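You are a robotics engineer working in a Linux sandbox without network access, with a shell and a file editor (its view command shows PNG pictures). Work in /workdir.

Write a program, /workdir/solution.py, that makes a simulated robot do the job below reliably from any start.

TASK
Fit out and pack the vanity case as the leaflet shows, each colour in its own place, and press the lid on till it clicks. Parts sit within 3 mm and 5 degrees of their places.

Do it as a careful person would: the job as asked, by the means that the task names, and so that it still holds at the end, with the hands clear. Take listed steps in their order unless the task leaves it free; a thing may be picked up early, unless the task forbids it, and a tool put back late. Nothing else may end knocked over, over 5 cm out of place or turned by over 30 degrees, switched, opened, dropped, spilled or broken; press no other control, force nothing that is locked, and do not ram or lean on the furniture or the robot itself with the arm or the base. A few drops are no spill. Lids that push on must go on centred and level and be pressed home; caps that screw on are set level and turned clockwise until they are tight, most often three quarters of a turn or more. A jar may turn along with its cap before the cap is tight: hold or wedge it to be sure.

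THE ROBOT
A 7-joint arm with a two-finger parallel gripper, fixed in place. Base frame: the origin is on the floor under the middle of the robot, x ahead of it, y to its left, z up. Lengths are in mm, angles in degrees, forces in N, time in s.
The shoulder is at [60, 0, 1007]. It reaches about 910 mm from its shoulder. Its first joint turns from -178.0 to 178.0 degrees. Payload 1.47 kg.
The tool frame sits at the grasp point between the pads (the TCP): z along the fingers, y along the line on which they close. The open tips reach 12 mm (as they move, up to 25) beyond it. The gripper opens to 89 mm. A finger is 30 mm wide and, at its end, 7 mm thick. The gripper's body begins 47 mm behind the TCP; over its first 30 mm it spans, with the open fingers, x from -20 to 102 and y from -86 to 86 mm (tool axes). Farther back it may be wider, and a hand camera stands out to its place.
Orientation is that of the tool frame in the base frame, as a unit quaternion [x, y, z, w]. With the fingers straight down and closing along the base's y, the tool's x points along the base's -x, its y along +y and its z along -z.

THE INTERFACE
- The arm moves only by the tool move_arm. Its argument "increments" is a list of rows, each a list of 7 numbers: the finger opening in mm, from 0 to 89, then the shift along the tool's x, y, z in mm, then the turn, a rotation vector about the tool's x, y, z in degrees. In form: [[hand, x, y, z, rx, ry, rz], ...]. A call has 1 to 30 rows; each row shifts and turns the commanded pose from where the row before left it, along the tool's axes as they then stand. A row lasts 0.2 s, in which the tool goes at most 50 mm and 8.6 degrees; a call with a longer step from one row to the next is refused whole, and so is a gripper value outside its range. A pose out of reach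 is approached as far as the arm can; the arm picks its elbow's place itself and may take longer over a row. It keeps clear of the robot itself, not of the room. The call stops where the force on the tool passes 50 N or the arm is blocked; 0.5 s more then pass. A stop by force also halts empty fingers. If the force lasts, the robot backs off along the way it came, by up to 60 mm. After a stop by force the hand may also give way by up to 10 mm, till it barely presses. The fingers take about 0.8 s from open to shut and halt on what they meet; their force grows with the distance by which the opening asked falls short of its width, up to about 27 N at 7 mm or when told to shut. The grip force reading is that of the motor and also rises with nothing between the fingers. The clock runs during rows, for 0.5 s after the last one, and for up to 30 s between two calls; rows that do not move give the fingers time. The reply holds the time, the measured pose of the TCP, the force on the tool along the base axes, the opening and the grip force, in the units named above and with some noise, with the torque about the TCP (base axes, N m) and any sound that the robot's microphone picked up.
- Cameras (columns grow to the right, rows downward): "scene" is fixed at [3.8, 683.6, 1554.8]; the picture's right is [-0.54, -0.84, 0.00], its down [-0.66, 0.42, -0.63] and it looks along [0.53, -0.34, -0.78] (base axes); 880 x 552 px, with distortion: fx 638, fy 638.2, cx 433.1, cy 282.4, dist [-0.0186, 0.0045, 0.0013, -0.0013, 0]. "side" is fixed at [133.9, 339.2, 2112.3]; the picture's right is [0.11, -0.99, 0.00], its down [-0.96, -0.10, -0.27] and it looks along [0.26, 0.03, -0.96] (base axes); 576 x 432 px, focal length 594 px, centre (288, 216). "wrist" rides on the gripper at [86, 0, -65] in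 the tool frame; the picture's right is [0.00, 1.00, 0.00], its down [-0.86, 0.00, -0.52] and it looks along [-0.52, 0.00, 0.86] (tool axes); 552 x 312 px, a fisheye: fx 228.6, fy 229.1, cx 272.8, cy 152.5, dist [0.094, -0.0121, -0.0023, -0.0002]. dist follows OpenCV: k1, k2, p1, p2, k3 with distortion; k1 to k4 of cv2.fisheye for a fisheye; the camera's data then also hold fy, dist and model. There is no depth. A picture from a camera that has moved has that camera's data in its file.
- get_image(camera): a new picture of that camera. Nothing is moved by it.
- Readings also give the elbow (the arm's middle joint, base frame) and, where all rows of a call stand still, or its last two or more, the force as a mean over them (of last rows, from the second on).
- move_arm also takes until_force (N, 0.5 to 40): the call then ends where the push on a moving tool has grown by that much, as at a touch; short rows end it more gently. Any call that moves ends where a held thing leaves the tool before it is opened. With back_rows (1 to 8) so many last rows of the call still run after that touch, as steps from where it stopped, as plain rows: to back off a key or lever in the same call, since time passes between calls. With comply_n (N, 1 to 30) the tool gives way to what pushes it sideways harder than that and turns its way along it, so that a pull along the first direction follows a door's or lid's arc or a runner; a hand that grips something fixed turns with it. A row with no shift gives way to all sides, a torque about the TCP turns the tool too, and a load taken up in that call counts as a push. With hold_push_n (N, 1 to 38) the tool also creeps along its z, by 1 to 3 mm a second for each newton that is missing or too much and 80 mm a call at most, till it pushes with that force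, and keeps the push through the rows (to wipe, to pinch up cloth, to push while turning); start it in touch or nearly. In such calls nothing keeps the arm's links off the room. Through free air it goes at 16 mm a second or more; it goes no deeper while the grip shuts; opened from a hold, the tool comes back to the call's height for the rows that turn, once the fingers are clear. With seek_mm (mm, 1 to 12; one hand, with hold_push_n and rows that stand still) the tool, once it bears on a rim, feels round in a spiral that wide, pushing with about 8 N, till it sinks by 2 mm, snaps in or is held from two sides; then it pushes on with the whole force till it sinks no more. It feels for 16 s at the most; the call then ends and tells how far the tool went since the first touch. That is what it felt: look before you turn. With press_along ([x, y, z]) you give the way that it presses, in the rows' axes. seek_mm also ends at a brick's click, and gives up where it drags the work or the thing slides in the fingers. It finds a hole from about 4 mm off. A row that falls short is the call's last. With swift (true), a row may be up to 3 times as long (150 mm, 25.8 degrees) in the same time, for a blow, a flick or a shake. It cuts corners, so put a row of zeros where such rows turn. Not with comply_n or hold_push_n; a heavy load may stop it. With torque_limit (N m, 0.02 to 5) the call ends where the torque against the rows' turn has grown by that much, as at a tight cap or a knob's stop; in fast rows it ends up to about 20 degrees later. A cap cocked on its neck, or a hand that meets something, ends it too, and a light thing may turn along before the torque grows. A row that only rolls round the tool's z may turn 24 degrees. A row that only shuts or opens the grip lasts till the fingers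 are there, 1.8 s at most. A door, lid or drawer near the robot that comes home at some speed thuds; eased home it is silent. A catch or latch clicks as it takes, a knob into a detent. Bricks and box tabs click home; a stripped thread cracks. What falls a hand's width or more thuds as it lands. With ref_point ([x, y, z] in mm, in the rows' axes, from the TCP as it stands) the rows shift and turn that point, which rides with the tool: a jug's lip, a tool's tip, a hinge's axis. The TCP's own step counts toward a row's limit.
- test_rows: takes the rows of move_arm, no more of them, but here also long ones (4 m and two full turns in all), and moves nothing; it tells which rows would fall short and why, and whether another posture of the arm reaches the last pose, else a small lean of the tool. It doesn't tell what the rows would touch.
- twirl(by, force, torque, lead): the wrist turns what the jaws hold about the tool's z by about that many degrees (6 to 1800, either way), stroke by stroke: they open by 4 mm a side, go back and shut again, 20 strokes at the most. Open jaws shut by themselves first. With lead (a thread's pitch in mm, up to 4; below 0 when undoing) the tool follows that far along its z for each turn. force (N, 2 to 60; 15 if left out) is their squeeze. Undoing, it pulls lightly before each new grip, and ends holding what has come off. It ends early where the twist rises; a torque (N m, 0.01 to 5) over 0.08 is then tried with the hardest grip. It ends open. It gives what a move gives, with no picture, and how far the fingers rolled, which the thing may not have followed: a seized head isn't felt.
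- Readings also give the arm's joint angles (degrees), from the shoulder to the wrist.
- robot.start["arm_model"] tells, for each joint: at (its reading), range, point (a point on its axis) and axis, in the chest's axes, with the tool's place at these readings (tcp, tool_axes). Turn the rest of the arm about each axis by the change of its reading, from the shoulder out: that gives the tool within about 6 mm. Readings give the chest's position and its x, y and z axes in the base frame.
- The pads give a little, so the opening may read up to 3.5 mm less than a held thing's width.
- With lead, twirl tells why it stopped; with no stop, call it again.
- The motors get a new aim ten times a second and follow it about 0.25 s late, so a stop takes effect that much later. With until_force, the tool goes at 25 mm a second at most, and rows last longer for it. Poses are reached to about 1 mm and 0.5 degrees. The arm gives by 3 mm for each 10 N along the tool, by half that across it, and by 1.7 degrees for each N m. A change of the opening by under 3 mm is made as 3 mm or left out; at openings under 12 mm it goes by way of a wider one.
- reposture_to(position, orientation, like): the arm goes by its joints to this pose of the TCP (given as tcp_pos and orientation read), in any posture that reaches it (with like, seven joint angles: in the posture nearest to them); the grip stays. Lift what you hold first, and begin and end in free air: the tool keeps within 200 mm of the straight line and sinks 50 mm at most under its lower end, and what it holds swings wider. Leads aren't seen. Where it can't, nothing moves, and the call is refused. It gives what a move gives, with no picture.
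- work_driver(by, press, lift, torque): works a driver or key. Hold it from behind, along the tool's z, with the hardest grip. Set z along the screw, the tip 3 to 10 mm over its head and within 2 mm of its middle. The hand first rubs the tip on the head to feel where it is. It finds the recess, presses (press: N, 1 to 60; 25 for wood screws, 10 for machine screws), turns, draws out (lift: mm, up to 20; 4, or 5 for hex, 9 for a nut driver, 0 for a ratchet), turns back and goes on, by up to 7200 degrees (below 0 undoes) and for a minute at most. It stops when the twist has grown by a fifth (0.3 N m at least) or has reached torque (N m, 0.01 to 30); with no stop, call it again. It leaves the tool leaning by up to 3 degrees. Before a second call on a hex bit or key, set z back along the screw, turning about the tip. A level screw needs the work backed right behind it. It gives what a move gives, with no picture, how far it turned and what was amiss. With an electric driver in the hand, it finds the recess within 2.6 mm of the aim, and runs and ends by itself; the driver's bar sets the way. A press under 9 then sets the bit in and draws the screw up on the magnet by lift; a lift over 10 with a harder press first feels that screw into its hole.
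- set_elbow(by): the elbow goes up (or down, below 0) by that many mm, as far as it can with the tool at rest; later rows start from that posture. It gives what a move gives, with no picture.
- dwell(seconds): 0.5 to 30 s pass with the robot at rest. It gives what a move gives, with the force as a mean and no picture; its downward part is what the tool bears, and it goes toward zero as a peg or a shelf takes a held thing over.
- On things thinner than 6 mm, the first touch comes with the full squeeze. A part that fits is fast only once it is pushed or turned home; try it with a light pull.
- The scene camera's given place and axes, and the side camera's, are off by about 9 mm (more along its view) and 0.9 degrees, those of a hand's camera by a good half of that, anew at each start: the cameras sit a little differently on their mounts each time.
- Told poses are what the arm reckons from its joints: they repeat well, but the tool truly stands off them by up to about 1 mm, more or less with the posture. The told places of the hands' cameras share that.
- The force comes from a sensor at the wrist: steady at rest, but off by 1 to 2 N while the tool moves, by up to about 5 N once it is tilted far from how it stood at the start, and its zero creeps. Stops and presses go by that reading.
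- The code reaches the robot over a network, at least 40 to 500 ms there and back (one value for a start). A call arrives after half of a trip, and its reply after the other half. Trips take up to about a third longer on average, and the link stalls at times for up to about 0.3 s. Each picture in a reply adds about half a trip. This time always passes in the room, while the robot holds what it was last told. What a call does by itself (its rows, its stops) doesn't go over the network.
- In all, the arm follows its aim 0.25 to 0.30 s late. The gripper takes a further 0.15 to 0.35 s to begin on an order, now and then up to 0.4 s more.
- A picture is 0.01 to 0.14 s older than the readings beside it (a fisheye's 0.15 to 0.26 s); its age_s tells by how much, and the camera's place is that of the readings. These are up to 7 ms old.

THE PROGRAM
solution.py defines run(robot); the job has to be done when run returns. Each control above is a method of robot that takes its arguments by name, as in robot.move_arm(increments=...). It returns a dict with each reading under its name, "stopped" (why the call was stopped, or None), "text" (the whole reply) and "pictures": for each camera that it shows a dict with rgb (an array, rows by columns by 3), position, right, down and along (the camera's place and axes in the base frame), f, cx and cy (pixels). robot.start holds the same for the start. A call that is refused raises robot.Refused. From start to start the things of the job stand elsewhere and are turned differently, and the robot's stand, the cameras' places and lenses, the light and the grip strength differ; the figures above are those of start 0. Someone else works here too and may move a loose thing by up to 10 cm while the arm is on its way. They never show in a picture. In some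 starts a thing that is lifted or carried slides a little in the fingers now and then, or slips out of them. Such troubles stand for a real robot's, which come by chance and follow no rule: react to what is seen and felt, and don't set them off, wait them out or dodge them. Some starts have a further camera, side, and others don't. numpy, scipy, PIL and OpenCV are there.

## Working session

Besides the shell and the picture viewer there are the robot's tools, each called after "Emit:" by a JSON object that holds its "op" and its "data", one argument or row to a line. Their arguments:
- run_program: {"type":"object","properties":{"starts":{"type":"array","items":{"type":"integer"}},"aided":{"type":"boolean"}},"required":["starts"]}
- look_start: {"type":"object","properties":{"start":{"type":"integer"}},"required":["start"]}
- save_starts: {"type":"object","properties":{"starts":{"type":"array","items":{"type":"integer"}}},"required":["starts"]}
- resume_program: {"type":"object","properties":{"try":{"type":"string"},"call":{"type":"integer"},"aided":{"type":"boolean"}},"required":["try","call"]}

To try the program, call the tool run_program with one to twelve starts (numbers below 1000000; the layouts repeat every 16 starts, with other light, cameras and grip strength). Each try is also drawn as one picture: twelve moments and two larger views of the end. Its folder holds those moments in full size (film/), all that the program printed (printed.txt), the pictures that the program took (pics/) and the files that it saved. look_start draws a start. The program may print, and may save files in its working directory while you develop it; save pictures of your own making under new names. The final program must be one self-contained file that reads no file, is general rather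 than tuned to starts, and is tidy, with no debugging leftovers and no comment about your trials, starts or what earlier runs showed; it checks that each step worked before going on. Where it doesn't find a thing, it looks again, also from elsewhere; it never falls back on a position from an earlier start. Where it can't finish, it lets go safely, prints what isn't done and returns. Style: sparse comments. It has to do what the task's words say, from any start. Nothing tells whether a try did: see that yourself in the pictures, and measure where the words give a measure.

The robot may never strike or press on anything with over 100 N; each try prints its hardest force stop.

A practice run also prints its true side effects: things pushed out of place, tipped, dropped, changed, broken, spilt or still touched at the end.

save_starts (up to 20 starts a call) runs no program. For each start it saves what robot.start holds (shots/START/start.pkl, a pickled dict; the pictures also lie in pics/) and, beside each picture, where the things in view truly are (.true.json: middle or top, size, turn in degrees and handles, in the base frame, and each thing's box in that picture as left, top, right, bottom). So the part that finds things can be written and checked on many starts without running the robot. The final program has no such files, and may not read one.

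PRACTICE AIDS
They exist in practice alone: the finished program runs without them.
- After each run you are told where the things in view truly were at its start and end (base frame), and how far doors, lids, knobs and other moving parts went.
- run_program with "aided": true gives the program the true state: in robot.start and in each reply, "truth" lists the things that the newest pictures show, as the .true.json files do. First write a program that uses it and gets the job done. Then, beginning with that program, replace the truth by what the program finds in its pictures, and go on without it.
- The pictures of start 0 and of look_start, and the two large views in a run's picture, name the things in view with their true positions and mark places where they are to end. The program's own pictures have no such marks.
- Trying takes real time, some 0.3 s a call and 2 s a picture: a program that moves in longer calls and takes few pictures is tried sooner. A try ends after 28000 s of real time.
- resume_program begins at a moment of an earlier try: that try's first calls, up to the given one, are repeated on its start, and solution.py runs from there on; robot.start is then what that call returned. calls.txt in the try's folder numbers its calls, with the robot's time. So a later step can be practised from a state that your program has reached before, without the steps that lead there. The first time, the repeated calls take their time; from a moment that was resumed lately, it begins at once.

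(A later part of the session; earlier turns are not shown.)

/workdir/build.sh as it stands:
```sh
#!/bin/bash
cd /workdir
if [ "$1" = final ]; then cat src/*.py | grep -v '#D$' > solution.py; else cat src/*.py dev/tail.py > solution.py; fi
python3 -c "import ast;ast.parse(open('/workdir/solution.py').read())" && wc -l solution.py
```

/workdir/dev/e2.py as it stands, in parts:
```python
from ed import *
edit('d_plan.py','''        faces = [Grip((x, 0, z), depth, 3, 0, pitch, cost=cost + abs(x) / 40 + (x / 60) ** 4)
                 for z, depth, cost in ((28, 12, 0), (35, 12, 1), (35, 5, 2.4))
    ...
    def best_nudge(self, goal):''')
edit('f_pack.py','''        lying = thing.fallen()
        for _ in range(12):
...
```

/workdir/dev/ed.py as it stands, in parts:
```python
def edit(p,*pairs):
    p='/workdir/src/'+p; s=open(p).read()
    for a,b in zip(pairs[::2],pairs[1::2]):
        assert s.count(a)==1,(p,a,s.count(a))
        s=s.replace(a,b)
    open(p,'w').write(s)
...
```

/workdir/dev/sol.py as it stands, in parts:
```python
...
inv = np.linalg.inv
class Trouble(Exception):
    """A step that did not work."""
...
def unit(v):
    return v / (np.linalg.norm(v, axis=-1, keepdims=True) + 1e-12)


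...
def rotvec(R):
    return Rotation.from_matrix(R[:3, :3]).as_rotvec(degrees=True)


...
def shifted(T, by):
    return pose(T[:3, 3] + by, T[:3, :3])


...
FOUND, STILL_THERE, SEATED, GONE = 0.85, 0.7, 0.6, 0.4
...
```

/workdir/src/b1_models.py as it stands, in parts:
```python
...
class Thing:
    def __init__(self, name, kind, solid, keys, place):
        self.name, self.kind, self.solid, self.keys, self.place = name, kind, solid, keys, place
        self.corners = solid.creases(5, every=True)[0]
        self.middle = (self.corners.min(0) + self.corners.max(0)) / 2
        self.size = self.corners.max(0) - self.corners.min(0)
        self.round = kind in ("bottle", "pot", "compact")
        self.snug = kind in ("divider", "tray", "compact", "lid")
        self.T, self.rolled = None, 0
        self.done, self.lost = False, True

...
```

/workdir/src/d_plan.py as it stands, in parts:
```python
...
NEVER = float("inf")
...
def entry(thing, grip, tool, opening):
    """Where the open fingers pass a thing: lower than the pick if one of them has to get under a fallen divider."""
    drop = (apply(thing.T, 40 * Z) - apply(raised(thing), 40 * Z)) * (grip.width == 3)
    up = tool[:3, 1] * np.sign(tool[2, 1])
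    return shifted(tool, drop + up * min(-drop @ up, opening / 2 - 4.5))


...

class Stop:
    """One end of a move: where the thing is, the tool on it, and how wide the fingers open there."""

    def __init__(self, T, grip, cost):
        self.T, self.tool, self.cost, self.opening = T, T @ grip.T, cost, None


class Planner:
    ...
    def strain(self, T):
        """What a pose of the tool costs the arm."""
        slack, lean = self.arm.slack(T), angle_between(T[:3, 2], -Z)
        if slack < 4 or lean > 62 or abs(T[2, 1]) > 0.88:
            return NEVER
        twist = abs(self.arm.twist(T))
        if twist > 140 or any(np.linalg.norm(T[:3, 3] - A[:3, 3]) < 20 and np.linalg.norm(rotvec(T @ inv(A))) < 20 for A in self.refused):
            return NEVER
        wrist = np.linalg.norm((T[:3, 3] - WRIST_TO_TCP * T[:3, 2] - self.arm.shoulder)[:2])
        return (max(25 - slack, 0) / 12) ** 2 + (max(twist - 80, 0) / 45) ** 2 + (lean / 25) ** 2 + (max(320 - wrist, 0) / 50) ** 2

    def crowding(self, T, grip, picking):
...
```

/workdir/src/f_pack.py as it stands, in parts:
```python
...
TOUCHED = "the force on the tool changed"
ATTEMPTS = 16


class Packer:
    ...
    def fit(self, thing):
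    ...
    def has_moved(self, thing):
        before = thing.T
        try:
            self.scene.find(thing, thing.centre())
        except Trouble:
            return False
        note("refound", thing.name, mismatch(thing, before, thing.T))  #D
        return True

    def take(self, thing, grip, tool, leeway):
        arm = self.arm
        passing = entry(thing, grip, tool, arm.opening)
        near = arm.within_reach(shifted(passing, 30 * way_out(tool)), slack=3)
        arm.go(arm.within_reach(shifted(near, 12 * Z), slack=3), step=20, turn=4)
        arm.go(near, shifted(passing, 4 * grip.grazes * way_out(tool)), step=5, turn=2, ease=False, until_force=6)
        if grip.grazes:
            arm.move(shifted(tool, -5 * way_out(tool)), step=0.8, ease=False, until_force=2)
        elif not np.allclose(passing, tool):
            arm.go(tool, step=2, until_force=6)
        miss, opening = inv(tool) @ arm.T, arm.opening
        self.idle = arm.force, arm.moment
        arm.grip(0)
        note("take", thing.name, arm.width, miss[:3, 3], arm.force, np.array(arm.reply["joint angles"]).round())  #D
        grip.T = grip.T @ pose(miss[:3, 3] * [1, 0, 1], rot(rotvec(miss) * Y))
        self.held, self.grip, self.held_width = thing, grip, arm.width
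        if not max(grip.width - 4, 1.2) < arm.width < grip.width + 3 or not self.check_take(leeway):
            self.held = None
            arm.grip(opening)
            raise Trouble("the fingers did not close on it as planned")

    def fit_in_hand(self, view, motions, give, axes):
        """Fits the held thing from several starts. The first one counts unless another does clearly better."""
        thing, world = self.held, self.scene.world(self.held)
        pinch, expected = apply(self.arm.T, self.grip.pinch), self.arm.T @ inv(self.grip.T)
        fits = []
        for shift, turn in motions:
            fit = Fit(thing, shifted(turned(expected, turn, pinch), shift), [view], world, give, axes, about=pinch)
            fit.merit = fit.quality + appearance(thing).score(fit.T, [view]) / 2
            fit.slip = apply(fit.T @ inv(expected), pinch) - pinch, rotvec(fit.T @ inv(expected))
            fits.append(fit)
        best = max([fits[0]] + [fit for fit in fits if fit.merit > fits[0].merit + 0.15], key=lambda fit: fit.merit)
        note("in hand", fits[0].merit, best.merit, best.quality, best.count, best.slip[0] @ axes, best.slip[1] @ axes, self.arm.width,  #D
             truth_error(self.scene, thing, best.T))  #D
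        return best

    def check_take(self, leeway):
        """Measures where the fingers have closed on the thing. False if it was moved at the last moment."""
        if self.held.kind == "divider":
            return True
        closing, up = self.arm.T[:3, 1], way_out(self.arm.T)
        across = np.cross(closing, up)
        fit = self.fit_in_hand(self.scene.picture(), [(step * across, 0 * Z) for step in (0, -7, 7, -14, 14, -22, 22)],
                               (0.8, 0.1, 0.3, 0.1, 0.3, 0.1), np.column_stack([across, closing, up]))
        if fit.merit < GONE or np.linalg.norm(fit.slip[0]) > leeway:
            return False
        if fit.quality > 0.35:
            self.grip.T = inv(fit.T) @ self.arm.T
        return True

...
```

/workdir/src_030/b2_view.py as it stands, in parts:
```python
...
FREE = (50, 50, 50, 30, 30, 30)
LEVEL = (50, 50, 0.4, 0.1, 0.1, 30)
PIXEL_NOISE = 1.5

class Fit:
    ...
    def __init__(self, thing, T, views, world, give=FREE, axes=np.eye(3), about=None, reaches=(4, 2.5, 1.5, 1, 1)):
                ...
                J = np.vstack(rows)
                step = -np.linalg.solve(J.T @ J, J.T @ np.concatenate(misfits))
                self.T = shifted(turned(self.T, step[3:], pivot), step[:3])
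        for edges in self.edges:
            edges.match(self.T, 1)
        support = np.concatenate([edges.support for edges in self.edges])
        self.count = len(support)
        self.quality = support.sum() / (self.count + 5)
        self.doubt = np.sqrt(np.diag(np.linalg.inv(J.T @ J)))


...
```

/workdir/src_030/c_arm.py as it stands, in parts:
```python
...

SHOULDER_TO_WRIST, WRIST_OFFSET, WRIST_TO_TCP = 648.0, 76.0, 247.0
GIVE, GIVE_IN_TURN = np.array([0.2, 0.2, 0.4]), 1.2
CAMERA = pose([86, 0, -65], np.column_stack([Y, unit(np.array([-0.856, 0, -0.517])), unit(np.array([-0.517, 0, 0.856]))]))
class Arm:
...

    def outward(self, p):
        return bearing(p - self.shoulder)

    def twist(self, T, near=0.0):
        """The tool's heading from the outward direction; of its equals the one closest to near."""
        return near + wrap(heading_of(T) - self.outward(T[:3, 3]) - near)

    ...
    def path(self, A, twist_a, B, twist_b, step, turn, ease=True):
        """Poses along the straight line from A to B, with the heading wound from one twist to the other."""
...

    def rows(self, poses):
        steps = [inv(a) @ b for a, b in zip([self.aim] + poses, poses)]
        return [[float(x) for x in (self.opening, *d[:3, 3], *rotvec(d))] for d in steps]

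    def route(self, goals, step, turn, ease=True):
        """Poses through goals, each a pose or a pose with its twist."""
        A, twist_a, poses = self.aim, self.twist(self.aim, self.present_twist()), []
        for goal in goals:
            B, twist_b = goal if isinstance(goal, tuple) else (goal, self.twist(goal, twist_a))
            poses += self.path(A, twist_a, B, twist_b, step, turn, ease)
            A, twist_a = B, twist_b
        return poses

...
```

```bash
cd /workdir/dev; export OMP_NUM_THREADS=1; python3 - <<'E'
from ed import *
edit('b1_models.py',"        self.T, self.rolled = None, 0\n","        self.T, self.rolled, self.failed_takes = None, 0, []\n")
edit('b2_view.py',"LEVEL = (50, 50, 0.4, 0.1, 0.1, 30)\n","","        self.doubt = np.sqrt(np.diag(np.linalg.inv(J.T @ J)))\n","")
edit('c_arm.py','''    def outward(self, p):
''','''    def wrist_offset(self, T):
        """From the shoulder to the wrist, seen from above."""
        return (T[:3, 3] - WRIST_TO_TCP * T[:3, 2] - self.shoulder) * [1, 1, 0]

    def outward(self, p):
''','''    def rows(self, poses):
''','''    def detour(self, A, twist_a, B, twist_b):
        """A pose with its twist to go by way of, if the straight line would take the wrist close past the shoulder."""
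        poses = [A] + self.path(A, twist_a, B, twist_b, 25, 10, ease=False)
        distances = [np.linalg.norm(self.wrist_offset(T)) for T in poses]
        k = np.argmin(distances)
        lack = min(distances[0], distances[-1], ELBOW_ROOM) - distances[k]
        if lack < 30:
            return []
        via = shifted(poses[k], lack * unit(self.wrist_offset(poses[k])))
        return [(via, self.twist(via, np.interp(k, (0, len(poses) - 1), (twist_a, twist_b))))]

    def rows(self, poses):
''','''            poses += self.path(A, twist_a, B, twist_b, step, turn, ease)
            A, twist_a = B, twist_b
''','''            for halt in self.detour(A, twist_a, B, twist_b) + [(B, twist_b)]:
                poses += self.path(A, twist_a, *halt, step, turn, ease)
                A, twist_a = halt
''',"SHOULDER_TO_WRIST, WRIST_OFFSET, WRIST_TO_TCP = 648.0, 76.0, 247.0\n","SHOULDER_TO_WRIST, WRIST_OFFSET, WRIST_TO_TCP, ELBOW_ROOM = 648.0, 76.0, 247.0, 320.0\n")
edit('d_plan.py','''        if twist > 140 or any(np.linalg.norm(T[:3, 3] - A[:3, 3]) < 20 and np.linalg.norm(rotvec(T @ inv(A))) < 20 for A in self.refused):
            return NEVER
        wrist = np.linalg.norm((T[:3, 3] - WRIST_TO_TCP * T[:3, 2] - self.arm.shoulder)[:2])
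        return (max(25 - slack, 0) / 12) ** 2 + (max(twist - 80, 0) / 45) ** 2 + (lean / 25) ** 2 + (max(320 - wrist, 0) / 50) ** 2
''','''        if twist > 140 or count_alike(T, self.refused):
            return NEVER
        squeeze = ELBOW_ROOM - np.linalg.norm(self.arm.wrist_offset(T))
        excess = np.maximum([(25 - slack) / 12, (twist - 80) / 45, lean / 25, squeeze / 50], 0)
        return excess @ excess + 1.5 * count_alike(T, self.thing.failed_takes)
''','''class Stop:
''','''def count_alike(T, poses):
    return sum(np.linalg.norm(T[:3, 3] - A[:3, 3]) < 20 and np.linalg.norm(rotvec(T @ inv(A))) < 20 for A in poses)


class Stop:
''')
edit('f_pack.py','''        passing = entry(thing, grip, tool, arm.opening)
''','''        thing.failed_takes.append(tool)
        passing = entry(thing, grip, tool, arm.opening)
''','''            raise Trouble("the fingers did not close on it as planned")
''','''            raise Trouble("the fingers did not close on it as planned")
        thing.failed_takes.clear()
''','''        best = max([fits[0]] + [fit for fit in fits if fit.merit > fits[0].merit + 0.15], key=lambda fit: fit.merit)
''','''        rivals = [fit for fit in fits if fit.merit > fits[0].merit + 0.15 and min(fit.count, fits[0].count) >= FEWEST_EDGES]
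        best = max(fits[:1] + rivals, key=lambda fit: fit.merit)
''','''        if fit.merit < GONE or np.linalg.norm(fit.slip[0]) > leeway:
            return False
''','''        if fit.count < FEWEST_EDGES:  # Something hides it from the camera.
            return True
        if fit.merit < GONE or np.linalg.norm(fit.slip[0]) > leeway:
            return len(self.held.failed_takes) > 3
''','ATTEMPTS = 16\n','ATTEMPTS, FEWEST_EDGES = 16, 12\n','''        before = thing.T
        try:
            self.scene.find''','''        before = thing.T  #D
        try:
            self.scene.find''')
E
grep -n "LEVEL\|doubt" ../src/*.py; python3 t40.py | grep -A2 "^6 "
```

```text
../src/b3_search.py:176:    def other_way(self, T, views, doubt=0.0):
../src/b3_search.py:189:        return T @ turned(np.eye(4), 180 * Z, BAND * X) if evidence > doubt else None
6 silver lipstick -90.0 [ 376. -256.   -8.] case [457. 316.]
     False 0 g 3 74 | lean 41 r 452 cam -0.66 tw -118 cost 4.3 | lean 49 r 387 cam 0.75 tw -66 cost 8.2 [-200. -100.   11.] tilt 6 min r 298
     True 0 g 0.3 20 | lean 6 r 441 cam -0.00 tw 26 cost 0.1 | lean 0 r 460 cam 0.00 tw 91 cost 2.8 [-52. -45.  76.] tilt 0 min r 441
```

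```bash
cd /workdir; ./build.sh; cat runs/031_start135/printed.txt | head -20; cat dev/score.py
```

```text
2217 solution.py
lid: the arm stopped: stopped in row 7: the held thing left the tool; the commanded pose is now the measured one
The case is packed and its lid has clicked home.
"""score.py RUNPREFIX: end errors from the last truths in the log of aided debug runs, and the notable prints"""
from lib import *
for d in sorted(glob.glob(f'/workdir/runs/{sys.argv[1]}*')):
    n=open(d+'/notes.txt').read().split('\n')
    print(d.split('/')[-1],[l.split('PRINT')[1].strip()[:70] for l in n if 'PRINT' in l and 'in place' not in l], 'nudges',sum(' nudge ' in l for l in n),n[-2])
```

Emit:
{"op": "run_program", "data": {
  "starts": [150,166,144,146,151,153,154,155,145,147,148,149]
}}

```text
start 150: the program ran to its end; ended at 1024 s after 501 calls; force stops 0; side effects: none; picture: runs/032_start150/film.png
truly, at the start (base frame, mm): long divider middle [372.0, 231.0, 778.0], turned -45.0 degrees; short divider middle [288.0, 257.0, 778.0], turned -45.0 degrees; short divider middle [399.0, 147.0, 778.0], turned -45.0 degrees; red mini polish bottle middle [20.0, 407.0, 767.0], turned -92.0 degrees; purple mini polish bottle middle [100.0, 373.0, 785.0], turned -167.0 degrees; teal mini polish bottle middle [186.0, 415.0, 785.0], turned 164.0 degrees; green travel pot middle [218.0, 264.0, 782.0], turned -46.0 degrees; blue travel pot middle [44.0, 483.0, 759.0], turned -136.0 degrees; yellow travel pot middle [296.0, 172.0, 782.0], turned -18.0 degrees; lift-out tray middle [296.0, 511.0, 775.0], turned -45.0 degrees; black square lipstick middle [356.0, 106.0, 768.0], turned -145.0 degrees; orange square lipstick middle [548.0, 52.0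, 768.0], turned 65.0 degrees; silver square lipstick middle [541.0, -134.0, 750.0], turned 136.0 degrees; bronzer compact middle [597.0, -8.0, 766.0], turned -160.0 degrees; vanity case lid middle [752.0, 123.0, 789.0], turned -133.0 degrees; vanity case work board middle [414.0, 273.0, 755.0], turned -45.0 degrees
truly, at the end (base frame, mm): long divider middle [456.0, 315.0, 783.0], turned -45.0 degrees; short divider middle [431.0, 340.0, 783.0], turned -135.0 degrees; short divider middle [481.0, 290.0, 783.0], turned 45.0 degrees; red mini polish bottle middle [429.0, 388.0, 790.0], turned -132.0 degrees; purple mini polish bottle middle [480.0, 340.0, 790.0], turned 168.0 degrees; teal mini polish bottle middle [529.0, 289.0, 790.0], turned 163.0 degrees; green travel pot middle [382.0, 340.0, 787.0], turned 63.0 degrees; blue travel pot middle [431.0, 289.0, 787.0], turned 96.0 degrees; yellow travel pot middle [480.0, 241.0, 787.0], turned -4.0 degrees; lift-out tray middle [456.0, 316.0, 837.0], turned -45.0 degrees; black square lipstick middle [450.0, 385.0, 834.0], turned -45.0 degrees; orange square lipstick middle [419.0, 351.0, 834.0], turned -45.0 degrees; silver square lipstick middle [389.0, 321.0, 834.0], turned -45.0 degrees; bronzer compact middle [495.0, 278.0, 832.0], turned 18.0 degrees; vanity case lid middle [456.0, 315.0, 863.0], turned 135.0 degrees; vanity case middle [456.0, 315.0, 793.0], turned -45.0 degrees
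silver lipstick: it has moved
silver lipstick: the fingers did not close on it as planned
The case is packed and its lid has clicked home.

start 166: the program ran to its end; ended at 1092 s after 502 calls; force stops 0; side effects: none; picture: runs/032_start166/film.png
truly, at the start (base frame, mm): long divider middle [372.0, 230.0, 778.0], turned -45.0 degrees; short divider middle [289.0, 257.0, 778.0], turned -45.0 degrees; short divider middle [399.0, 147.0, 778.0], turned -45.0 degrees; red mini polish bottle middle [20.0, 407.0, 767.0], turned -92.0 degrees; purple mini polish bottle middle [100.0, 373.0, 785.0], turned -167.0 degrees; teal mini polish bottle middle [186.0, 415.0, 785.0], turned 164.0 degrees; green travel pot middle [219.0, 264.0, 782.0], turned -46.0 degrees; blue travel pot middle [44.0, 483.0, 759.0], turned -136.0 degrees; yellow travel pot middle [296.0, 172.0, 782.0], turned -18.0 degrees; lift-out tray middle [296.0, 511.0, 775.0], turned -45.0 degrees; black square lipstick middle [356.0, 106.0, 768.0], turned -145.0 degrees; orange square lipstick middle [548.0, 52.0, 768.0], turned 65.0 degrees; silver square lipstick middle [541.0, -134.0, 750.0], turned 136.0 degrees; bronzer compact middle [597.0, -9.0, 766.0], turned -160.0 degrees; vanity case lid middle [752.0, 123.0, 789.0], turned -133.0 degrees; vanity case work board middle [414.0, 273.0, 755.0], turned -45.0 degrees
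truly, at the end (base frame, mm): long divider middle [456.0, 314.0, 783.0], turned -45.0 degrees; short divider middle [431.0, 339.0, 783.0], turned -135.0 degrees; short divider middle [481.0, 290.0, 783.0], turned 45.0 degrees; red mini polish bottle middle [431.0, 388.0, 790.0], turned -115.0 degrees; purple mini polish bottle middle [480.0, 340.0, 790.0], turned -174.0 degrees; teal mini polish bottle middle [530.0, 290.0, 790.0], turned 170.0 degrees; green travel pot middle [381.0, 340.0, 787.0], turned 14.0 degrees; blue travel pot middle [431.0, 289.0, 787.0], turned 105.0 degrees; yellow travel pot middle [480.0, 241.0, 787.0], turned 29.0 degrees; lift-out tray middle [457.0, 314.0, 837.0], turned -45.0 degrees; black square lipstick middle [451.0, 383.0, 834.0], turned -45.0 degrees; orange square lipstick middle [419.0, 351.0, 834.0], turned -45.0 degrees; silver square lipstick middle [388.0, 320.0, 834.0], turned -45.0 degrees; bronzer compact middle [498.0, 276.0, 832.0], turned -103.0 degrees; vanity case lid middle [457.0, 314.0, 863.0], turned 135.0 degrees; vanity case middle [457.0, 314.0, 793.0], turned -45.0 degrees
The case is packed and its lid has clicked home.

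start 144: the program ran to its end; ended at 1015 s after 529 calls; force stops 0; side effects: none; picture: runs/032_start144/film.png
truly, at the start (base frame, mm): long divider middle [549.0, 337.0, 778.0], turned -45.0 degrees; short divider middle [465.0, 363.0, 778.0], turned -45.0 degrees; short divider middle [576.0, 253.0, 778.0], turned -45.0 degrees; red mini polish bottle middle [344.0, 457.0, 785.0], turned -35.0 degrees; purple mini polish bottle middle [301.0, 584.0, 785.0], turned 46.0 degrees; teal mini polish bottle middle [366.0, 559.0, 785.0], turned 15.0 degrees; green travel pot middle [465.0, 283.0, 782.0], turned -152.0 degrees; blue travel pot middle [235.0, 503.0, 782.0], turned 58.0 degrees; yellow travel pot middle [402.0, 337.0, 782.0], turned 87.0 degrees; lift-out tray middle [473.0, 617.0, 775.0], turned -45.0 degrees; black square lipstick middle [648.0, 132.0, 768.0], turned -47.0 degrees; orange square lipstick middle [688.0, 210.0, 768.0], turned 4.0 degrees; silver square lipstick middle [582.0, 109.0, 750.0], turned -61.0 degrees; bronzer compact middle [742.0, 56.0, 766.0], turned 39.0 degrees; vanity case lid middle [829.0, 261.0, 793.0], turned -45.0 degrees; vanity case work board middle [591.0, 379.0, 755.0], turned -45.0 degrees
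truly, at the end (base frame, mm): long divider middle [634.0, 420.0, 783.0], turned -45.0 degrees; short divider middle [609.0, 445.0, 783.0], turned 45.0 degrees; short divider middle [658.0, 395.0, 783.0], turned 45.0 degrees; red mini polish bottle middle [609.0, 495.0, 790.0], turned 53.0 degrees; purple mini polish bottle middle [658.0, 444.0, 790.0], turned -5.0 degrees; teal mini polish bottle middle [708.0, 394.0, 790.0], turned 58.0 degrees; green travel pot middle [559.0, 445.0, 787.0], turned -144.0 degrees; blue travel pot middle [610.0, 395.0, 787.0], turned -27.0 degrees; yellow travel pot middle [659.0, 346.0, 787.0], turned 132.0 degrees; lift-out tray middle [633.0, 420.0, 837.0], turned -45.0 degrees; black square lipstick middle [629.0, 487.0, 834.0], turned -45.0 degrees; orange square lipstick middle [596.0, 456.0, 834.0], turned -45.0 degrees; silver square lipstick middle [566.0, 424.0, 834.0], turned -45.0 degrees; bronzer compact middle [673.0, 382.0, 832.0], turned 96.0 degrees; vanity case lid middle [633.0, 420.0, 863.0], turned -45.0 degrees; vanity case middle [633.0, 420.0, 793.0], turned -45.0 degrees
purple bottle: the fingers did not close on it as planned
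The case is packed and its lid has clicked home.

start 146: the program ran to its end; ended at 980 s after 457 calls; force stops 0; side effects: none; picture: runs/032_start146/film.png
truly, at the start (base frame, mm): long divider middle [584.0, 160.0, 778.0], turned -45.0 degrees; short divider middle [501.0, 187.0, 778.0], turned -45.0 degrees; short divider middle [611.0, 76.0, 778.0], turned -45.0 degrees; red mini polish bottle middle [397.0, 215.0, 785.0], turned 128.0 degrees; purple mini polish bottle middle [304.0, 261.0, 767.0], turned -49.0 degrees; teal mini polish bottle middle [436.0, 178.0, 785.0], turned 147.0 degrees; green travel pot middle [489.0, 141.0, 782.0], turned 114.0 degrees; blue travel pot middle [363.0, 408.0, 782.0], turned 165.0 degrees; yellow travel pot middle [459.0, 323.0, 782.0], turned 65.0 degrees; lift-out tray middle [509.0, 440.0, 775.0], turned -45.0 degrees; black square lipstick middle [692.0, -84.0, 768.0], turned -100.0 degrees; orange square lipstick middle [734.0, 24.0, 768.0], turned 13.0 degrees; silver square lipstick middle [571.0, -26.0, 750.0], turned 130.0 degrees; bronzer compact middle [793.0, -131.0, 766.0], turned 87.0 degrees; vanity case lid middle [865.0, 84.0, 793.0], turned -45.0 degrees; purple pyjama shorts middle [321.0, 725.0, 773.0], its own corners (two of the hem, then the upper outer ends) [[282.0, 700.0, 741.0], [379.0, 615.0, 741.0], [453.0, 689.0, 746.0], [366.0, 812.0, 742.0]], the middle of its top edge [389.0, 686.0, 741.0], 18% lying open
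truly, at the end (base frame, mm): long divider middle [668.0, 244.0, 783.0], turned -45.0 degrees; short divider middle [643.0, 268.0, 783.0], turned 45.0 degrees; short divider middle [693.0, 219.0, 783.0], turned 45.0 degrees; red mini polish bottle middle [642.0, 318.0, 790.0], turned 82.0 degrees; purple mini polish bottle middle [693.0, 267.0, 790.0], turned -50.0 degrees; teal mini polish bottle middle [743.0, 218.0, 790.0], turned 124.0 degrees; green travel pot middle [594.0, 268.0, 787.0], turned -131.0 degrees; blue travel pot middle [644.0, 219.0, 787.0], turned 97.0 degrees; yellow travel pot middle [693.0, 168.0, 787.0], turned 23.0 degrees; lift-out tray middle [668.0, 243.0, 837.0], turned -45.0 degrees; black square lipstick middle [662.0, 311.0, 834.0], turned -45.0 degrees; orange square lipstick middle [632.0, 279.0, 834.0], turned -45.0 degrees; silver square lipstick middle [600.0, 248.0, 834.0], turned -45.0 degrees; bronzer compact middle [707.0, 203.0, 832.0], turned 140.0 degrees; vanity case lid middle [668.0, 244.0, 863.0], turned -45.0 degrees; vanity case middle [668.0, 244.0, 793.0], turned -45.0 degrees
The case is packed and its lid has clicked home.

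start 151: the program ran to its end; ended at 1143 s after 582 calls; force stops 0; side effects: none; picture: runs/032_start151/film.png
truly, at the start (base frame, mm): long divider middle [549.0, 195.0, 778.0], turned -45.0 degrees; short divider middle [465.0, 222.0, 778.0], turned -45.0 degrees; short divider middle [576.0, 112.0, 778.0], turned -45.0 degrees; red mini polish bottle middle [431.0, 135.0, 767.0], turned 121.0 degrees; purple mini polish bottle middle [354.0, 368.0, 785.0], turned 134.0 degrees; teal mini polish bottle middle [313.0, 472.0, 785.0], turned -85.0 degrees; green travel pot middle [452.0, 293.0, 782.0], turned 134.0 degrees; blue travel pot middle [197.0, 415.0, 760.0], turned -133.0 degrees; yellow travel pot middle [366.0, 286.0, 782.0], turned -69.0 degrees; lift-out tray middle [473.0, 476.0, 775.0], turned -45.0 degrees; black square lipstick middle [624.0, -80.0, 750.0], turned 135.0 degrees; orange square lipstick middle [738.0, -147.0, 764.0], turned -40.0 degrees; silver square lipstick middle [727.0, 44.0, 768.0], turned 110.0 degrees; bronzer compact middle [781.0, -86.0, 766.0], turned -13.0 degrees; vanity case lid middle [829.0, 120.0, 793.0], turned -45.0 degrees
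truly, at the end (base frame, mm): long divider middle [632.0, 280.0, 783.0], turned -45.0 degrees; short divider middle [608.0, 305.0, 783.0], turned 45.0 degrees; short divider middle [657.0, 256.0, 783.0], turned 45.0 degrees; red mini polish bottle middle [609.0, 355.0, 790.0], turned 118.0 degrees; purple mini polish bottle middle [656.0, 305.0, 790.0], turned 57.0 degrees; teal mini polish bottle middle [706.0, 256.0, 790.0], turned -101.0 degrees; green travel pot middle [559.0, 305.0, 787.0], turned -132.0 degrees; blue travel pot middle [607.0, 256.0, 787.0], turned -139.0 degrees; yellow travel pot middle [656.0, 206.0, 787.0], turned 62.0 degrees; lift-out tray middle [632.0, 281.0, 837.0], turned -45.0 degrees; black square lipstick middle [627.0, 349.0, 834.0], turned -45.0 degrees; orange square lipstick middle [595.0, 317.0, 834.0], turned -45.0 degrees; silver square lipstick middle [563.0, 286.0, 834.0], turned -45.0 degrees; bronzer compact middle [672.0, 242.0, 832.0], turned -13.0 degrees; vanity case lid middle [632.0, 280.0, 863.0], turned -45.0 degrees; vanity case middle [632.0, 280.0, 793.0], turned -45.0 degrees
right short divider: it has slid in the fingers
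yellow pot: the arm stopped: stopped in row 21: the held thing left the tool; the commanded pose is now the measured one
The case is packed and its lid has clicked home.

start 153: the program ran to its end; ended at 1062 s after 525 calls; force stops 0; side effects: none; picture: runs/032_start153/film.png
truly, at the start (base frame, mm): long divider middle [549.0, 195.0, 778.0], turned -45.0 degrees; short divider middle [465.0, 222.0, 778.0], turned -45.0 degrees; short divider middle [576.0, 112.0, 778.0], turned -45.0 degrees; red mini polish bottle middle [413.0, 218.0, 785.0], turned 64.0 degrees; purple mini polish bottle middle [477.0, 132.0, 785.0], turned -135.0 degrees; teal mini polish bottle middle [297.0, 295.0, 785.0], turned -176.0 degrees; green travel pot middle [257.0, 482.0, 759.0], turned -134.0 degrees; blue travel pot middle [189.0, 417.0, 759.0], turned 46.0 degrees; yellow travel pot middle [406.0, 346.0, 782.0], turned 10.0 degrees; lift-out tray middle [473.0, 476.0, 775.0], turned -45.0 degrees; black square lipstick middle [614.0, -12.0, 768.0], turned 49.0 degrees; orange square lipstick middle [675.0, -133.0, 750.0], turned -42.0 degrees; silver square lipstick middle [720.0, 44.0, 768.0], turned 134.0 degrees; bronzer compact middle [533.0, 65.0, 766.0], turned -10.0 degrees; vanity case lid middle [829.0, 119.0, 793.0], turned -45.0 degrees; vanity case work board middle [591.0, 237.0, 755.0], turned -45.0 degrees
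truly, at the end (base frame, mm): long divider middle [633.0, 280.0, 783.0], turned -45.0 degrees; short divider middle [608.0, 304.0, 783.0], turned 45.0 degrees; short divider middle [658.0, 255.0, 783.0], turned 45.0 degrees; red mini polish bottle middle [607.0, 354.0, 790.0], turned 89.0 degrees; purple mini polish bottle middle [657.0, 305.0, 790.0], turned 170.0 degrees; teal mini polish bottle middle [708.0, 254.0, 790.0], turned -80.0 degrees; green travel pot middle [560.0, 304.0, 787.0], turned -7.0 degrees; blue travel pot middle [608.0, 255.0, 787.0], turned -44.0 degrees; yellow travel pot middle [658.0, 206.0, 787.0], turned 77.0 degrees; lift-out tray middle [632.0, 280.0, 837.0], turned -45.0 degrees; black square lipstick middle [627.0, 348.0, 834.0], turned -45.0 degrees; orange square lipstick middle [595.0, 317.0, 834.0], turned -45.0 degrees; silver square lipstick middle [564.0, 285.0, 834.0], turned -45.0 degrees; bronzer compact middle [672.0, 242.0, 832.0], turned -95.0 degrees; vanity case lid middle [633.0, 280.0, 863.0], turned -45.0 degrees; vanity case middle [633.0, 280.0, 793.0], turned -45.0 degrees
red bottle: the arm stopped: stopped in row 9: the held thing left the tool; the commanded pose is now the measured one
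The case is packed and its lid has clicked home.

start 154: the program ran to its end; ended at 917 s after 452 calls; force stops 0; side effects: none; picture: runs/032_start154/film.png
truly, at the start (base frame, mm): long divider middle [549.0, 266.0, 778.0], turned -45.0 degrees; short divider middle [465.0, 293.0, 778.0], turned -45.0 degrees; short divider middle [576.0, 182.0, 778.0], turned -45.0 degrees; red mini polish bottle middle [527.0, 514.0, 785.0], turned 31.0 degrees; purple mini polish bottle middle [383.0, 296.0, 785.0], turned -176.0 degrees; teal mini polish bottle middle [319.0, 510.0, 785.0], turned -45.0 degrees; green travel pot middle [371.0, 376.0, 782.0], turned -1.0 degrees; blue travel pot middle [478.0, 468.0, 782.0], turned 99.0 degrees; yellow travel pot middle [271.0, 391.0, 782.0], turned -64.0 degrees; lift-out tray middle [432.0, 613.0, 775.0], turned -138.0 degrees; black square lipstick middle [681.0, 163.0, 768.0], turned 127.0 degrees; orange square lipstick middle [717.0, -50.0, 768.0], turned -66.0 degrees; silver square lipstick middle [548.0, 64.0, 750.0], turned 133.0 degrees; bronzer compact middle [670.0, 36.0, 766.0], turned -132.0 degrees; vanity case lid middle [829.0, 190.0, 793.0], turned -45.0 degrees; vanity case work board middle [591.0, 308.0, 755.0], turned -45.0 degrees
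truly, at the end (base frame, mm): long divider middle [633.0, 351.0, 783.0], turned -45.0 degrees; short divider middle [608.0, 376.0, 783.0], turned 45.0 degrees; short divider middle [657.0, 326.0, 783.0], turned 45.0 degrees; red mini polish bottle middle [608.0, 425.0, 790.0], turned 22.0 degrees; purple mini polish bottle middle [657.0, 377.0, 790.0], turned -172.0 degrees; teal mini polish bottle middle [707.0, 326.0, 790.0], turned -3.0 degrees; green travel pot middle [559.0, 375.0, 787.0], turned 53.0 degrees; blue travel pot middle [607.0, 327.0, 787.0], turned 66.0 degrees; yellow travel pot middle [655.0, 277.0, 787.0], turned -171.0 degrees; lift-out tray middle [633.0, 350.0, 837.0], turned -45.0 degrees; black square lipstick middle [627.0, 419.0, 834.0], turned -45.0 degrees; orange square lipstick middle [598.0, 386.0, 834.0], turned -46.0 degrees; silver square lipstick middle [565.0, 355.0, 834.0], turned -45.0 degrees; bronzer compact middle [672.0, 309.0, 832.0], turned -46.0 degrees; vanity case lid middle [633.0, 351.0, 863.0], turned -45.0 degrees; vanity case middle [633.0, 351.0, 793.0], turned -45.0 degrees
The case is packed and its lid has clicked home.

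start 155: the program ran to its end; ended at 1043 s after 511 calls; force stops 0; side effects: none; picture: runs/032_start155/film.png
truly, at the start (base frame, mm): long divider middle [513.0, 301.0, 778.0], turned -45.0 degrees; short divider middle [430.0, 328.0, 778.0], turned -45.0 degrees; short divider middle [540.0, 218.0, 778.0], turned -45.0 degrees; red mini polish bottle middle [415.0, 245.0, 785.0], turned -31.0 degrees; purple mini polish bottle middle [370.0, 487.0, 785.0], turned 120.0 degrees; teal mini polish bottle middle [228.0, 484.0, 785.0], turned 168.0 degrees; green travel pot middle [277.0, 529.0, 782.0], turned -14.0 degrees; blue travel pot middle [392.0, 305.0, 782.0], turned 169.0 degrees; yellow travel pot middle [316.0, 419.0, 782.0], turned -96.0 degrees; lift-out tray middle [438.0, 582.0, 775.0], turned -45.0 degrees; black square lipstick middle [690.0, -28.0, 768.0], turned -49.0 degrees; orange square lipstick middle [467.0, 216.0, 768.0], turned 51.0 degrees; silver square lipstick middle [518.0, 111.0, 750.0], turned 134.0 degrees; bronzer compact middle [656.0, 136.0, 766.0], turned -4.0 degrees; vanity case lid middle [852.0, 177.0, 793.0], turned 128.0 degrees
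truly, at the end (base frame, mm): long divider middle [598.0, 385.0, 783.0], turned -45.0 degrees; short divider middle [573.0, 410.0, 783.0], turned 45.0 degrees; short divider middle [622.0, 360.0, 783.0], turned 45.0 degrees; red mini polish bottle middle [572.0, 460.0, 790.0], turned 11.0 degrees; purple mini polish bottle middle [622.0, 409.0, 790.0], turned 55.0 degrees; teal mini polish bottle middle [672.0, 360.0, 790.0], turned 152.0 degrees; green travel pot middle [523.0, 411.0, 787.0], turned 4.0 degrees; blue travel pot middle [574.0, 359.0, 787.0], turned 143.0 degrees; yellow travel pot middle [622.0, 312.0, 787.0], turned -145.0 degrees; lift-out tray middle [597.0, 385.0, 837.0], turned -45.0 degrees; black square lipstick middle [590.0, 452.0, 834.0], turned -45.0 degrees; orange square lipstick middle [561.0, 420.0, 834.0], turned -45.0 degrees; silver square lipstick middle [528.0, 390.0, 834.0], turned -45.0 degrees; bronzer compact middle [635.0, 345.0, 832.0], turned -4.0 degrees; vanity case lid middle [598.0, 385.0, 863.0], turned 135.0 degrees; vanity case middle [598.0, 385.0, 793.0], turned -45.0 degrees
purple bottle: it has moved
The case is packed and its lid has clicked home.

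start 145: the program ran to its end; ended at 1024 s after 460 calls; force stops 0; side effects: none; picture: runs/032_start145/film.png
truly, at the start (base frame, mm): long divider middle [513.0, 301.0, 778.0], turned -45.0 degrees; short divider middle [430.0, 328.0, 778.0], turned -45.0 degrees; short divider middle [540.0, 218.0, 778.0], turned -45.0 degrees; red mini polish bottle middle [313.0, 480.0, 785.0], turned 38.0 degrees; purple mini polish bottle middle [406.0, 423.0, 785.0], turned 133.0 degrees; teal mini polish bottle middle [266.0, 554.0, 785.0], turned 176.0 degrees; green travel pot middle [330.0, 393.0, 782.0], turned -45.0 degrees; blue travel pot middle [214.0, 481.0, 782.0], turned -15.0 degrees; yellow travel pot middle [280.0, 443.0, 782.0], turned -45.0 degrees; lift-out tray middle [438.0, 582.0, 775.0], turned -45.0 degrees; black square lipstick middle [428.0, 257.0, 768.0], turned 149.0 degrees; orange square lipstick middle [657.0, 206.0, 768.0], turned -43.0 degrees; silver square lipstick middle [602.0, 83.0, 768.0], turned 35.0 degrees; bronzer compact middle [780.0, 28.0, 759.0], turned 52.0 degrees; vanity case lid middle [794.0, 225.0, 793.0], turned -45.0 degrees; vanity case work board middle [556.0, 344.0, 755.0], turned -45.0 degrees
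truly, at the end (base frame, mm): long divider middle [598.0, 385.0, 783.0], turned -45.0 degrees; short divider middle [573.0, 410.0, 783.0], turned 45.0 degrees; short divider middle [623.0, 360.0, 783.0], turned 45.0 degrees; red mini polish bottle middle [573.0, 459.0, 790.0], turned 15.0 degrees; purple mini polish bottle middle [622.0, 409.0, 790.0], turned 160.0 degrees; teal mini polish bottle middle [672.0, 359.0, 790.0], turned 163.0 degrees; green travel pot middle [523.0, 411.0, 787.0], turned -15.0 degrees; blue travel pot middle [574.0, 360.0, 787.0], turned -48.0 degrees; yellow travel pot middle [624.0, 311.0, 787.0], turned -73.0 degrees; lift-out tray middle [598.0, 385.0, 837.0], turned -45.0 degrees; black square lipstick middle [593.0, 453.0, 834.0], turned -45.0 degrees; orange square lipstick middle [561.0, 420.0, 834.0], turned -45.0 degrees; silver square lipstick middle [530.0, 389.0, 834.0], turned -45.0 degrees; bronzer compact middle [639.0, 344.0, 832.0], turned -64.0 degrees; vanity case lid middle [598.0, 385.0, 863.0], turned -45.0 degrees; vanity case middle [598.0, 385.0, 793.0], turned -45.0 degrees
The case is packed and its lid has clicked home.

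start 147: the program ran to its end; ended at 1008 s after 491 calls; force stops 0; side effects: none; picture: runs/032_start147/film.png
truly, at the start (base frame, mm): long divider middle [513.0, 230.0, 778.0], turned -45.0 degrees; short divider middle [430.0, 257.0, 778.0], turned -45.0 degrees; short divider middle [540.0, 147.0, 778.0], turned -45.0 degrees; red mini polish bottle middle [380.0, 262.0, 785.0], turned 143.0 degrees; purple mini polish bottle middle [330.0, 347.0, 785.0], turned 34.0 degrees; teal mini polish bottle middle [284.0, 474.0, 785.0], turned -45.0 degrees; green travel pot middle [345.0, 451.0, 782.0], turned 62.0 degrees; blue travel pot middle [176.0, 473.0, 760.0], turned -132.0 degrees; yellow travel pot middle [284.0, 313.0, 782.0], turned -67.0 degrees; lift-out tray middle [438.0, 511.0, 775.0], turned -45.0 degrees; black square lipstick middle [684.0, -75.0, 768.0], turned 168.0 degrees; orange square lipstick middle [541.0, 59.0, 768.0], turned -127.0 degrees; silver square lipstick middle [409.0, 192.0, 768.0], turned -73.0 degrees; bronzer compact middle [773.0, -42.0, 761.0], turned -56.0 degrees; vanity case lid middle [794.0, 155.0, 793.0], turned -45.0 degrees
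truly, at the end (base frame, mm): long divider middle [598.0, 315.0, 783.0], turned -45.0 degrees; short divider middle [573.0, 339.0, 783.0], turned -135.0 degrees; short divider middle [623.0, 290.0, 783.0], turned 45.0 degrees; red mini polish bottle middle [574.0, 389.0, 790.0], turned 33.0 degrees; purple mini polish bottle middle [622.0, 339.0, 790.0], turned 6.0 degrees; teal mini polish bottle middle [673.0, 291.0, 790.0], turned 176.0 degrees; green travel pot middle [524.0, 340.0, 787.0], turned -11.0 degrees; blue travel pot middle [574.0, 289.0, 787.0], turned 141.0 degrees; yellow travel pot middle [623.0, 240.0, 787.0], turned -81.0 degrees; lift-out tray middle [598.0, 315.0, 837.0], turned -45.0 degrees; black square lipstick middle [593.0, 383.0, 834.0], turned -45.0 degrees; orange square lipstick middle [562.0, 350.0, 834.0], turned -45.0 degrees; silver square lipstick middle [529.0, 320.0, 834.0], turned -44.0 degrees; bronzer compact middle [637.0, 277.0, 832.0], turned -71.0 degrees; vanity case lid middle [598.0, 315.0, 863.0], turned -45.0 degrees; vanity case middle [598.0, 315.0, 793.0], turned -45.0 degrees
The case is packed and its lid has clicked home.

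start 148: the program ran to its end; ended at 1057 s after 471 calls; force stops 0; side effects: none; picture: runs/032_start148/film.png
truly, at the start (base frame, mm): long divider middle [513.0, 301.0, 778.0], turned -45.0 degrees; short divider middle [430.0, 328.0, 778.0], turned -45.0 degrees; short divider middle [540.0, 218.0, 778.0], turned -45.0 degrees; red mini polish bottle middle [345.0, 522.0, 785.0], turned -73.0 degrees; purple mini polish bottle middle [422.0, 443.0, 785.0], turned -101.0 degrees; teal mini polish bottle middle [280.0, 568.0, 785.0], turned -89.0 degrees; green travel pot middle [298.0, 365.0, 782.0], turned 165.0 degrees; blue travel pot middle [168.0, 537.0, 759.0], turned -137.0 degrees; yellow travel pot middle [280.0, 443.0, 782.0], turned -45.0 degrees; lift-out tray middle [438.0, 582.0, 775.0], turned -45.0 degrees; black square lipstick middle [442.0, 272.0, 768.0], turned -47.0 degrees; orange square lipstick middle [519.0, 146.0, 768.0], turned -172.0 degrees; silver square lipstick middle [713.0, 154.0, 768.0], turned 140.0 degrees; bronzer compact middle [651.0, -14.0, 760.0], turned 176.0 degrees; vanity case lid middle [794.0, 225.0, 793.0], turned -45.0 degrees; vanity case work board middle [556.0, 344.0, 755.0], turned -45.0 degrees
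truly, at the end (base frame, mm): long divider middle [598.0, 385.0, 783.0], turned -45.0 degrees; short divider middle [573.0, 410.0, 783.0], turned -135.0 degrees; short divider middle [623.0, 360.0, 783.0], turned 45.0 degrees; red mini polish bottle middle [573.0, 458.0, 790.0], turned -61.0 degrees; purple mini polish bottle middle [623.0, 410.0, 790.0], turned -92.0 degrees; teal mini polish bottle middle [672.0, 359.0, 790.0], turned -100.0 degrees; green travel pot middle [524.0, 409.0, 787.0], turned -86.0 degrees; blue travel pot middle [574.0, 359.0, 787.0], turned 125.0 degrees; yellow travel pot middle [623.0, 312.0, 787.0], turned -74.0 degrees; lift-out tray middle [598.0, 385.0, 837.0], turned -45.0 degrees; black square lipstick middle [595.0, 453.0, 834.0], turned -45.0 degrees; orange square lipstick middle [560.0, 422.0, 834.0], turned -45.0 degrees; silver square lipstick middle [530.0, 389.0, 834.0], turned -45.0 degrees; bronzer compact middle [639.0, 345.0, 832.0], turned 58.0 degrees; vanity case lid middle [598.0, 385.0, 863.0], turned -46.0 degrees; vanity case middle [598.0, 385.0, 793.0], turned -45.0 degrees
The case is packed and its lid has clicked home.

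start 149: the program ran to its end; ended at 1109 s after 512 calls; force stops 0; side effects: none; picture: runs/032_start149/film.png
truly, at the start (base frame, mm): long divider middle [443.0, 160.0, 778.0], turned -45.0 degrees; short divider middle [359.0, 187.0, 778.0], turned -45.0 degrees; short divider middle [470.0, 76.0, 778.0], turned -45.0 degrees; red mini polish bottle middle [293.0, 184.0, 785.0], turned 39.0 degrees; purple mini polish bottle middle [357.0, 97.0, 785.0], turned 31.0 degrees; teal mini polish bottle middle [298.0, 337.0, 785.0], turned 38.0 degrees; green travel pot middle [259.0, 252.0, 782.0], turned -45.0 degrees; blue travel pot middle [332.0, 266.0, 782.0], turned 127.0 degrees; yellow travel pot middle [209.0, 301.0, 782.0], turned -45.0 degrees; lift-out tray middle [367.0, 441.0, 775.0], turned -45.0 degrees; black square lipstick middle [481.0, -42.0, 766.0], turned 61.0 degrees; orange square lipstick middle [612.0, 25.0, 768.0], turned -43.0 degrees; silver square lipstick middle [554.0, -62.0, 768.0], turned 74.0 degrees; bronzer compact middle [594.0, -144.0, 766.0], turned -68.0 degrees; vanity case lid middle [762.0, 41.0, 793.0], turned -37.0 degrees; vanity case work board middle [485.0, 202.0, 755.0], turned -45.0 degrees
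truly, at the end (base frame, mm): long divider middle [527.0, 244.0, 783.0], turned -45.0 degrees; short divider middle [502.0, 268.0, 783.0], turned 45.0 degrees; short divider middle [552.0, 219.0, 783.0], turned 45.0 degrees; red mini polish bottle middle [504.0, 318.0, 790.0], turned -16.0 degrees; purple mini polish bottle middle [552.0, 268.0, 790.0], turned 26.0 degrees; teal mini polish bottle middle [601.0, 219.0, 790.0], turned -47.0 degrees; green travel pot middle [453.0, 268.0, 787.0], turned -117.0 degrees; blue travel pot middle [503.0, 218.0, 787.0], turned -145.0 degrees; yellow travel pot middle [552.0, 170.0, 787.0], turned -119.0 degrees; lift-out tray middle [527.0, 244.0, 837.0], turned -45.0 degrees; black square lipstick middle [522.0, 312.0, 834.0], turned -45.0 degrees; orange square lipstick middle [491.0, 281.0, 834.0], turned -45.0 degrees; silver square lipstick middle [461.0, 248.0, 834.0], turned -45.0 degrees; bronzer compact middle [566.0, 204.0, 832.0], turned -64.0 degrees; vanity case lid middle [527.0, 244.0, 863.0], turned -45.0 degrees; vanity case middle [527.0, 244.0, 793.0], turned -45.0 degrees
yellow pot: the arm stopped: stopped in row 6: the held thing left the tool; the commanded pose is now the measured one
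tray: the arm stopped: stopped in row 8: the held thing left the tool; the commanded pose is now the measured one
The case is packed and its lid has clicked home.
```

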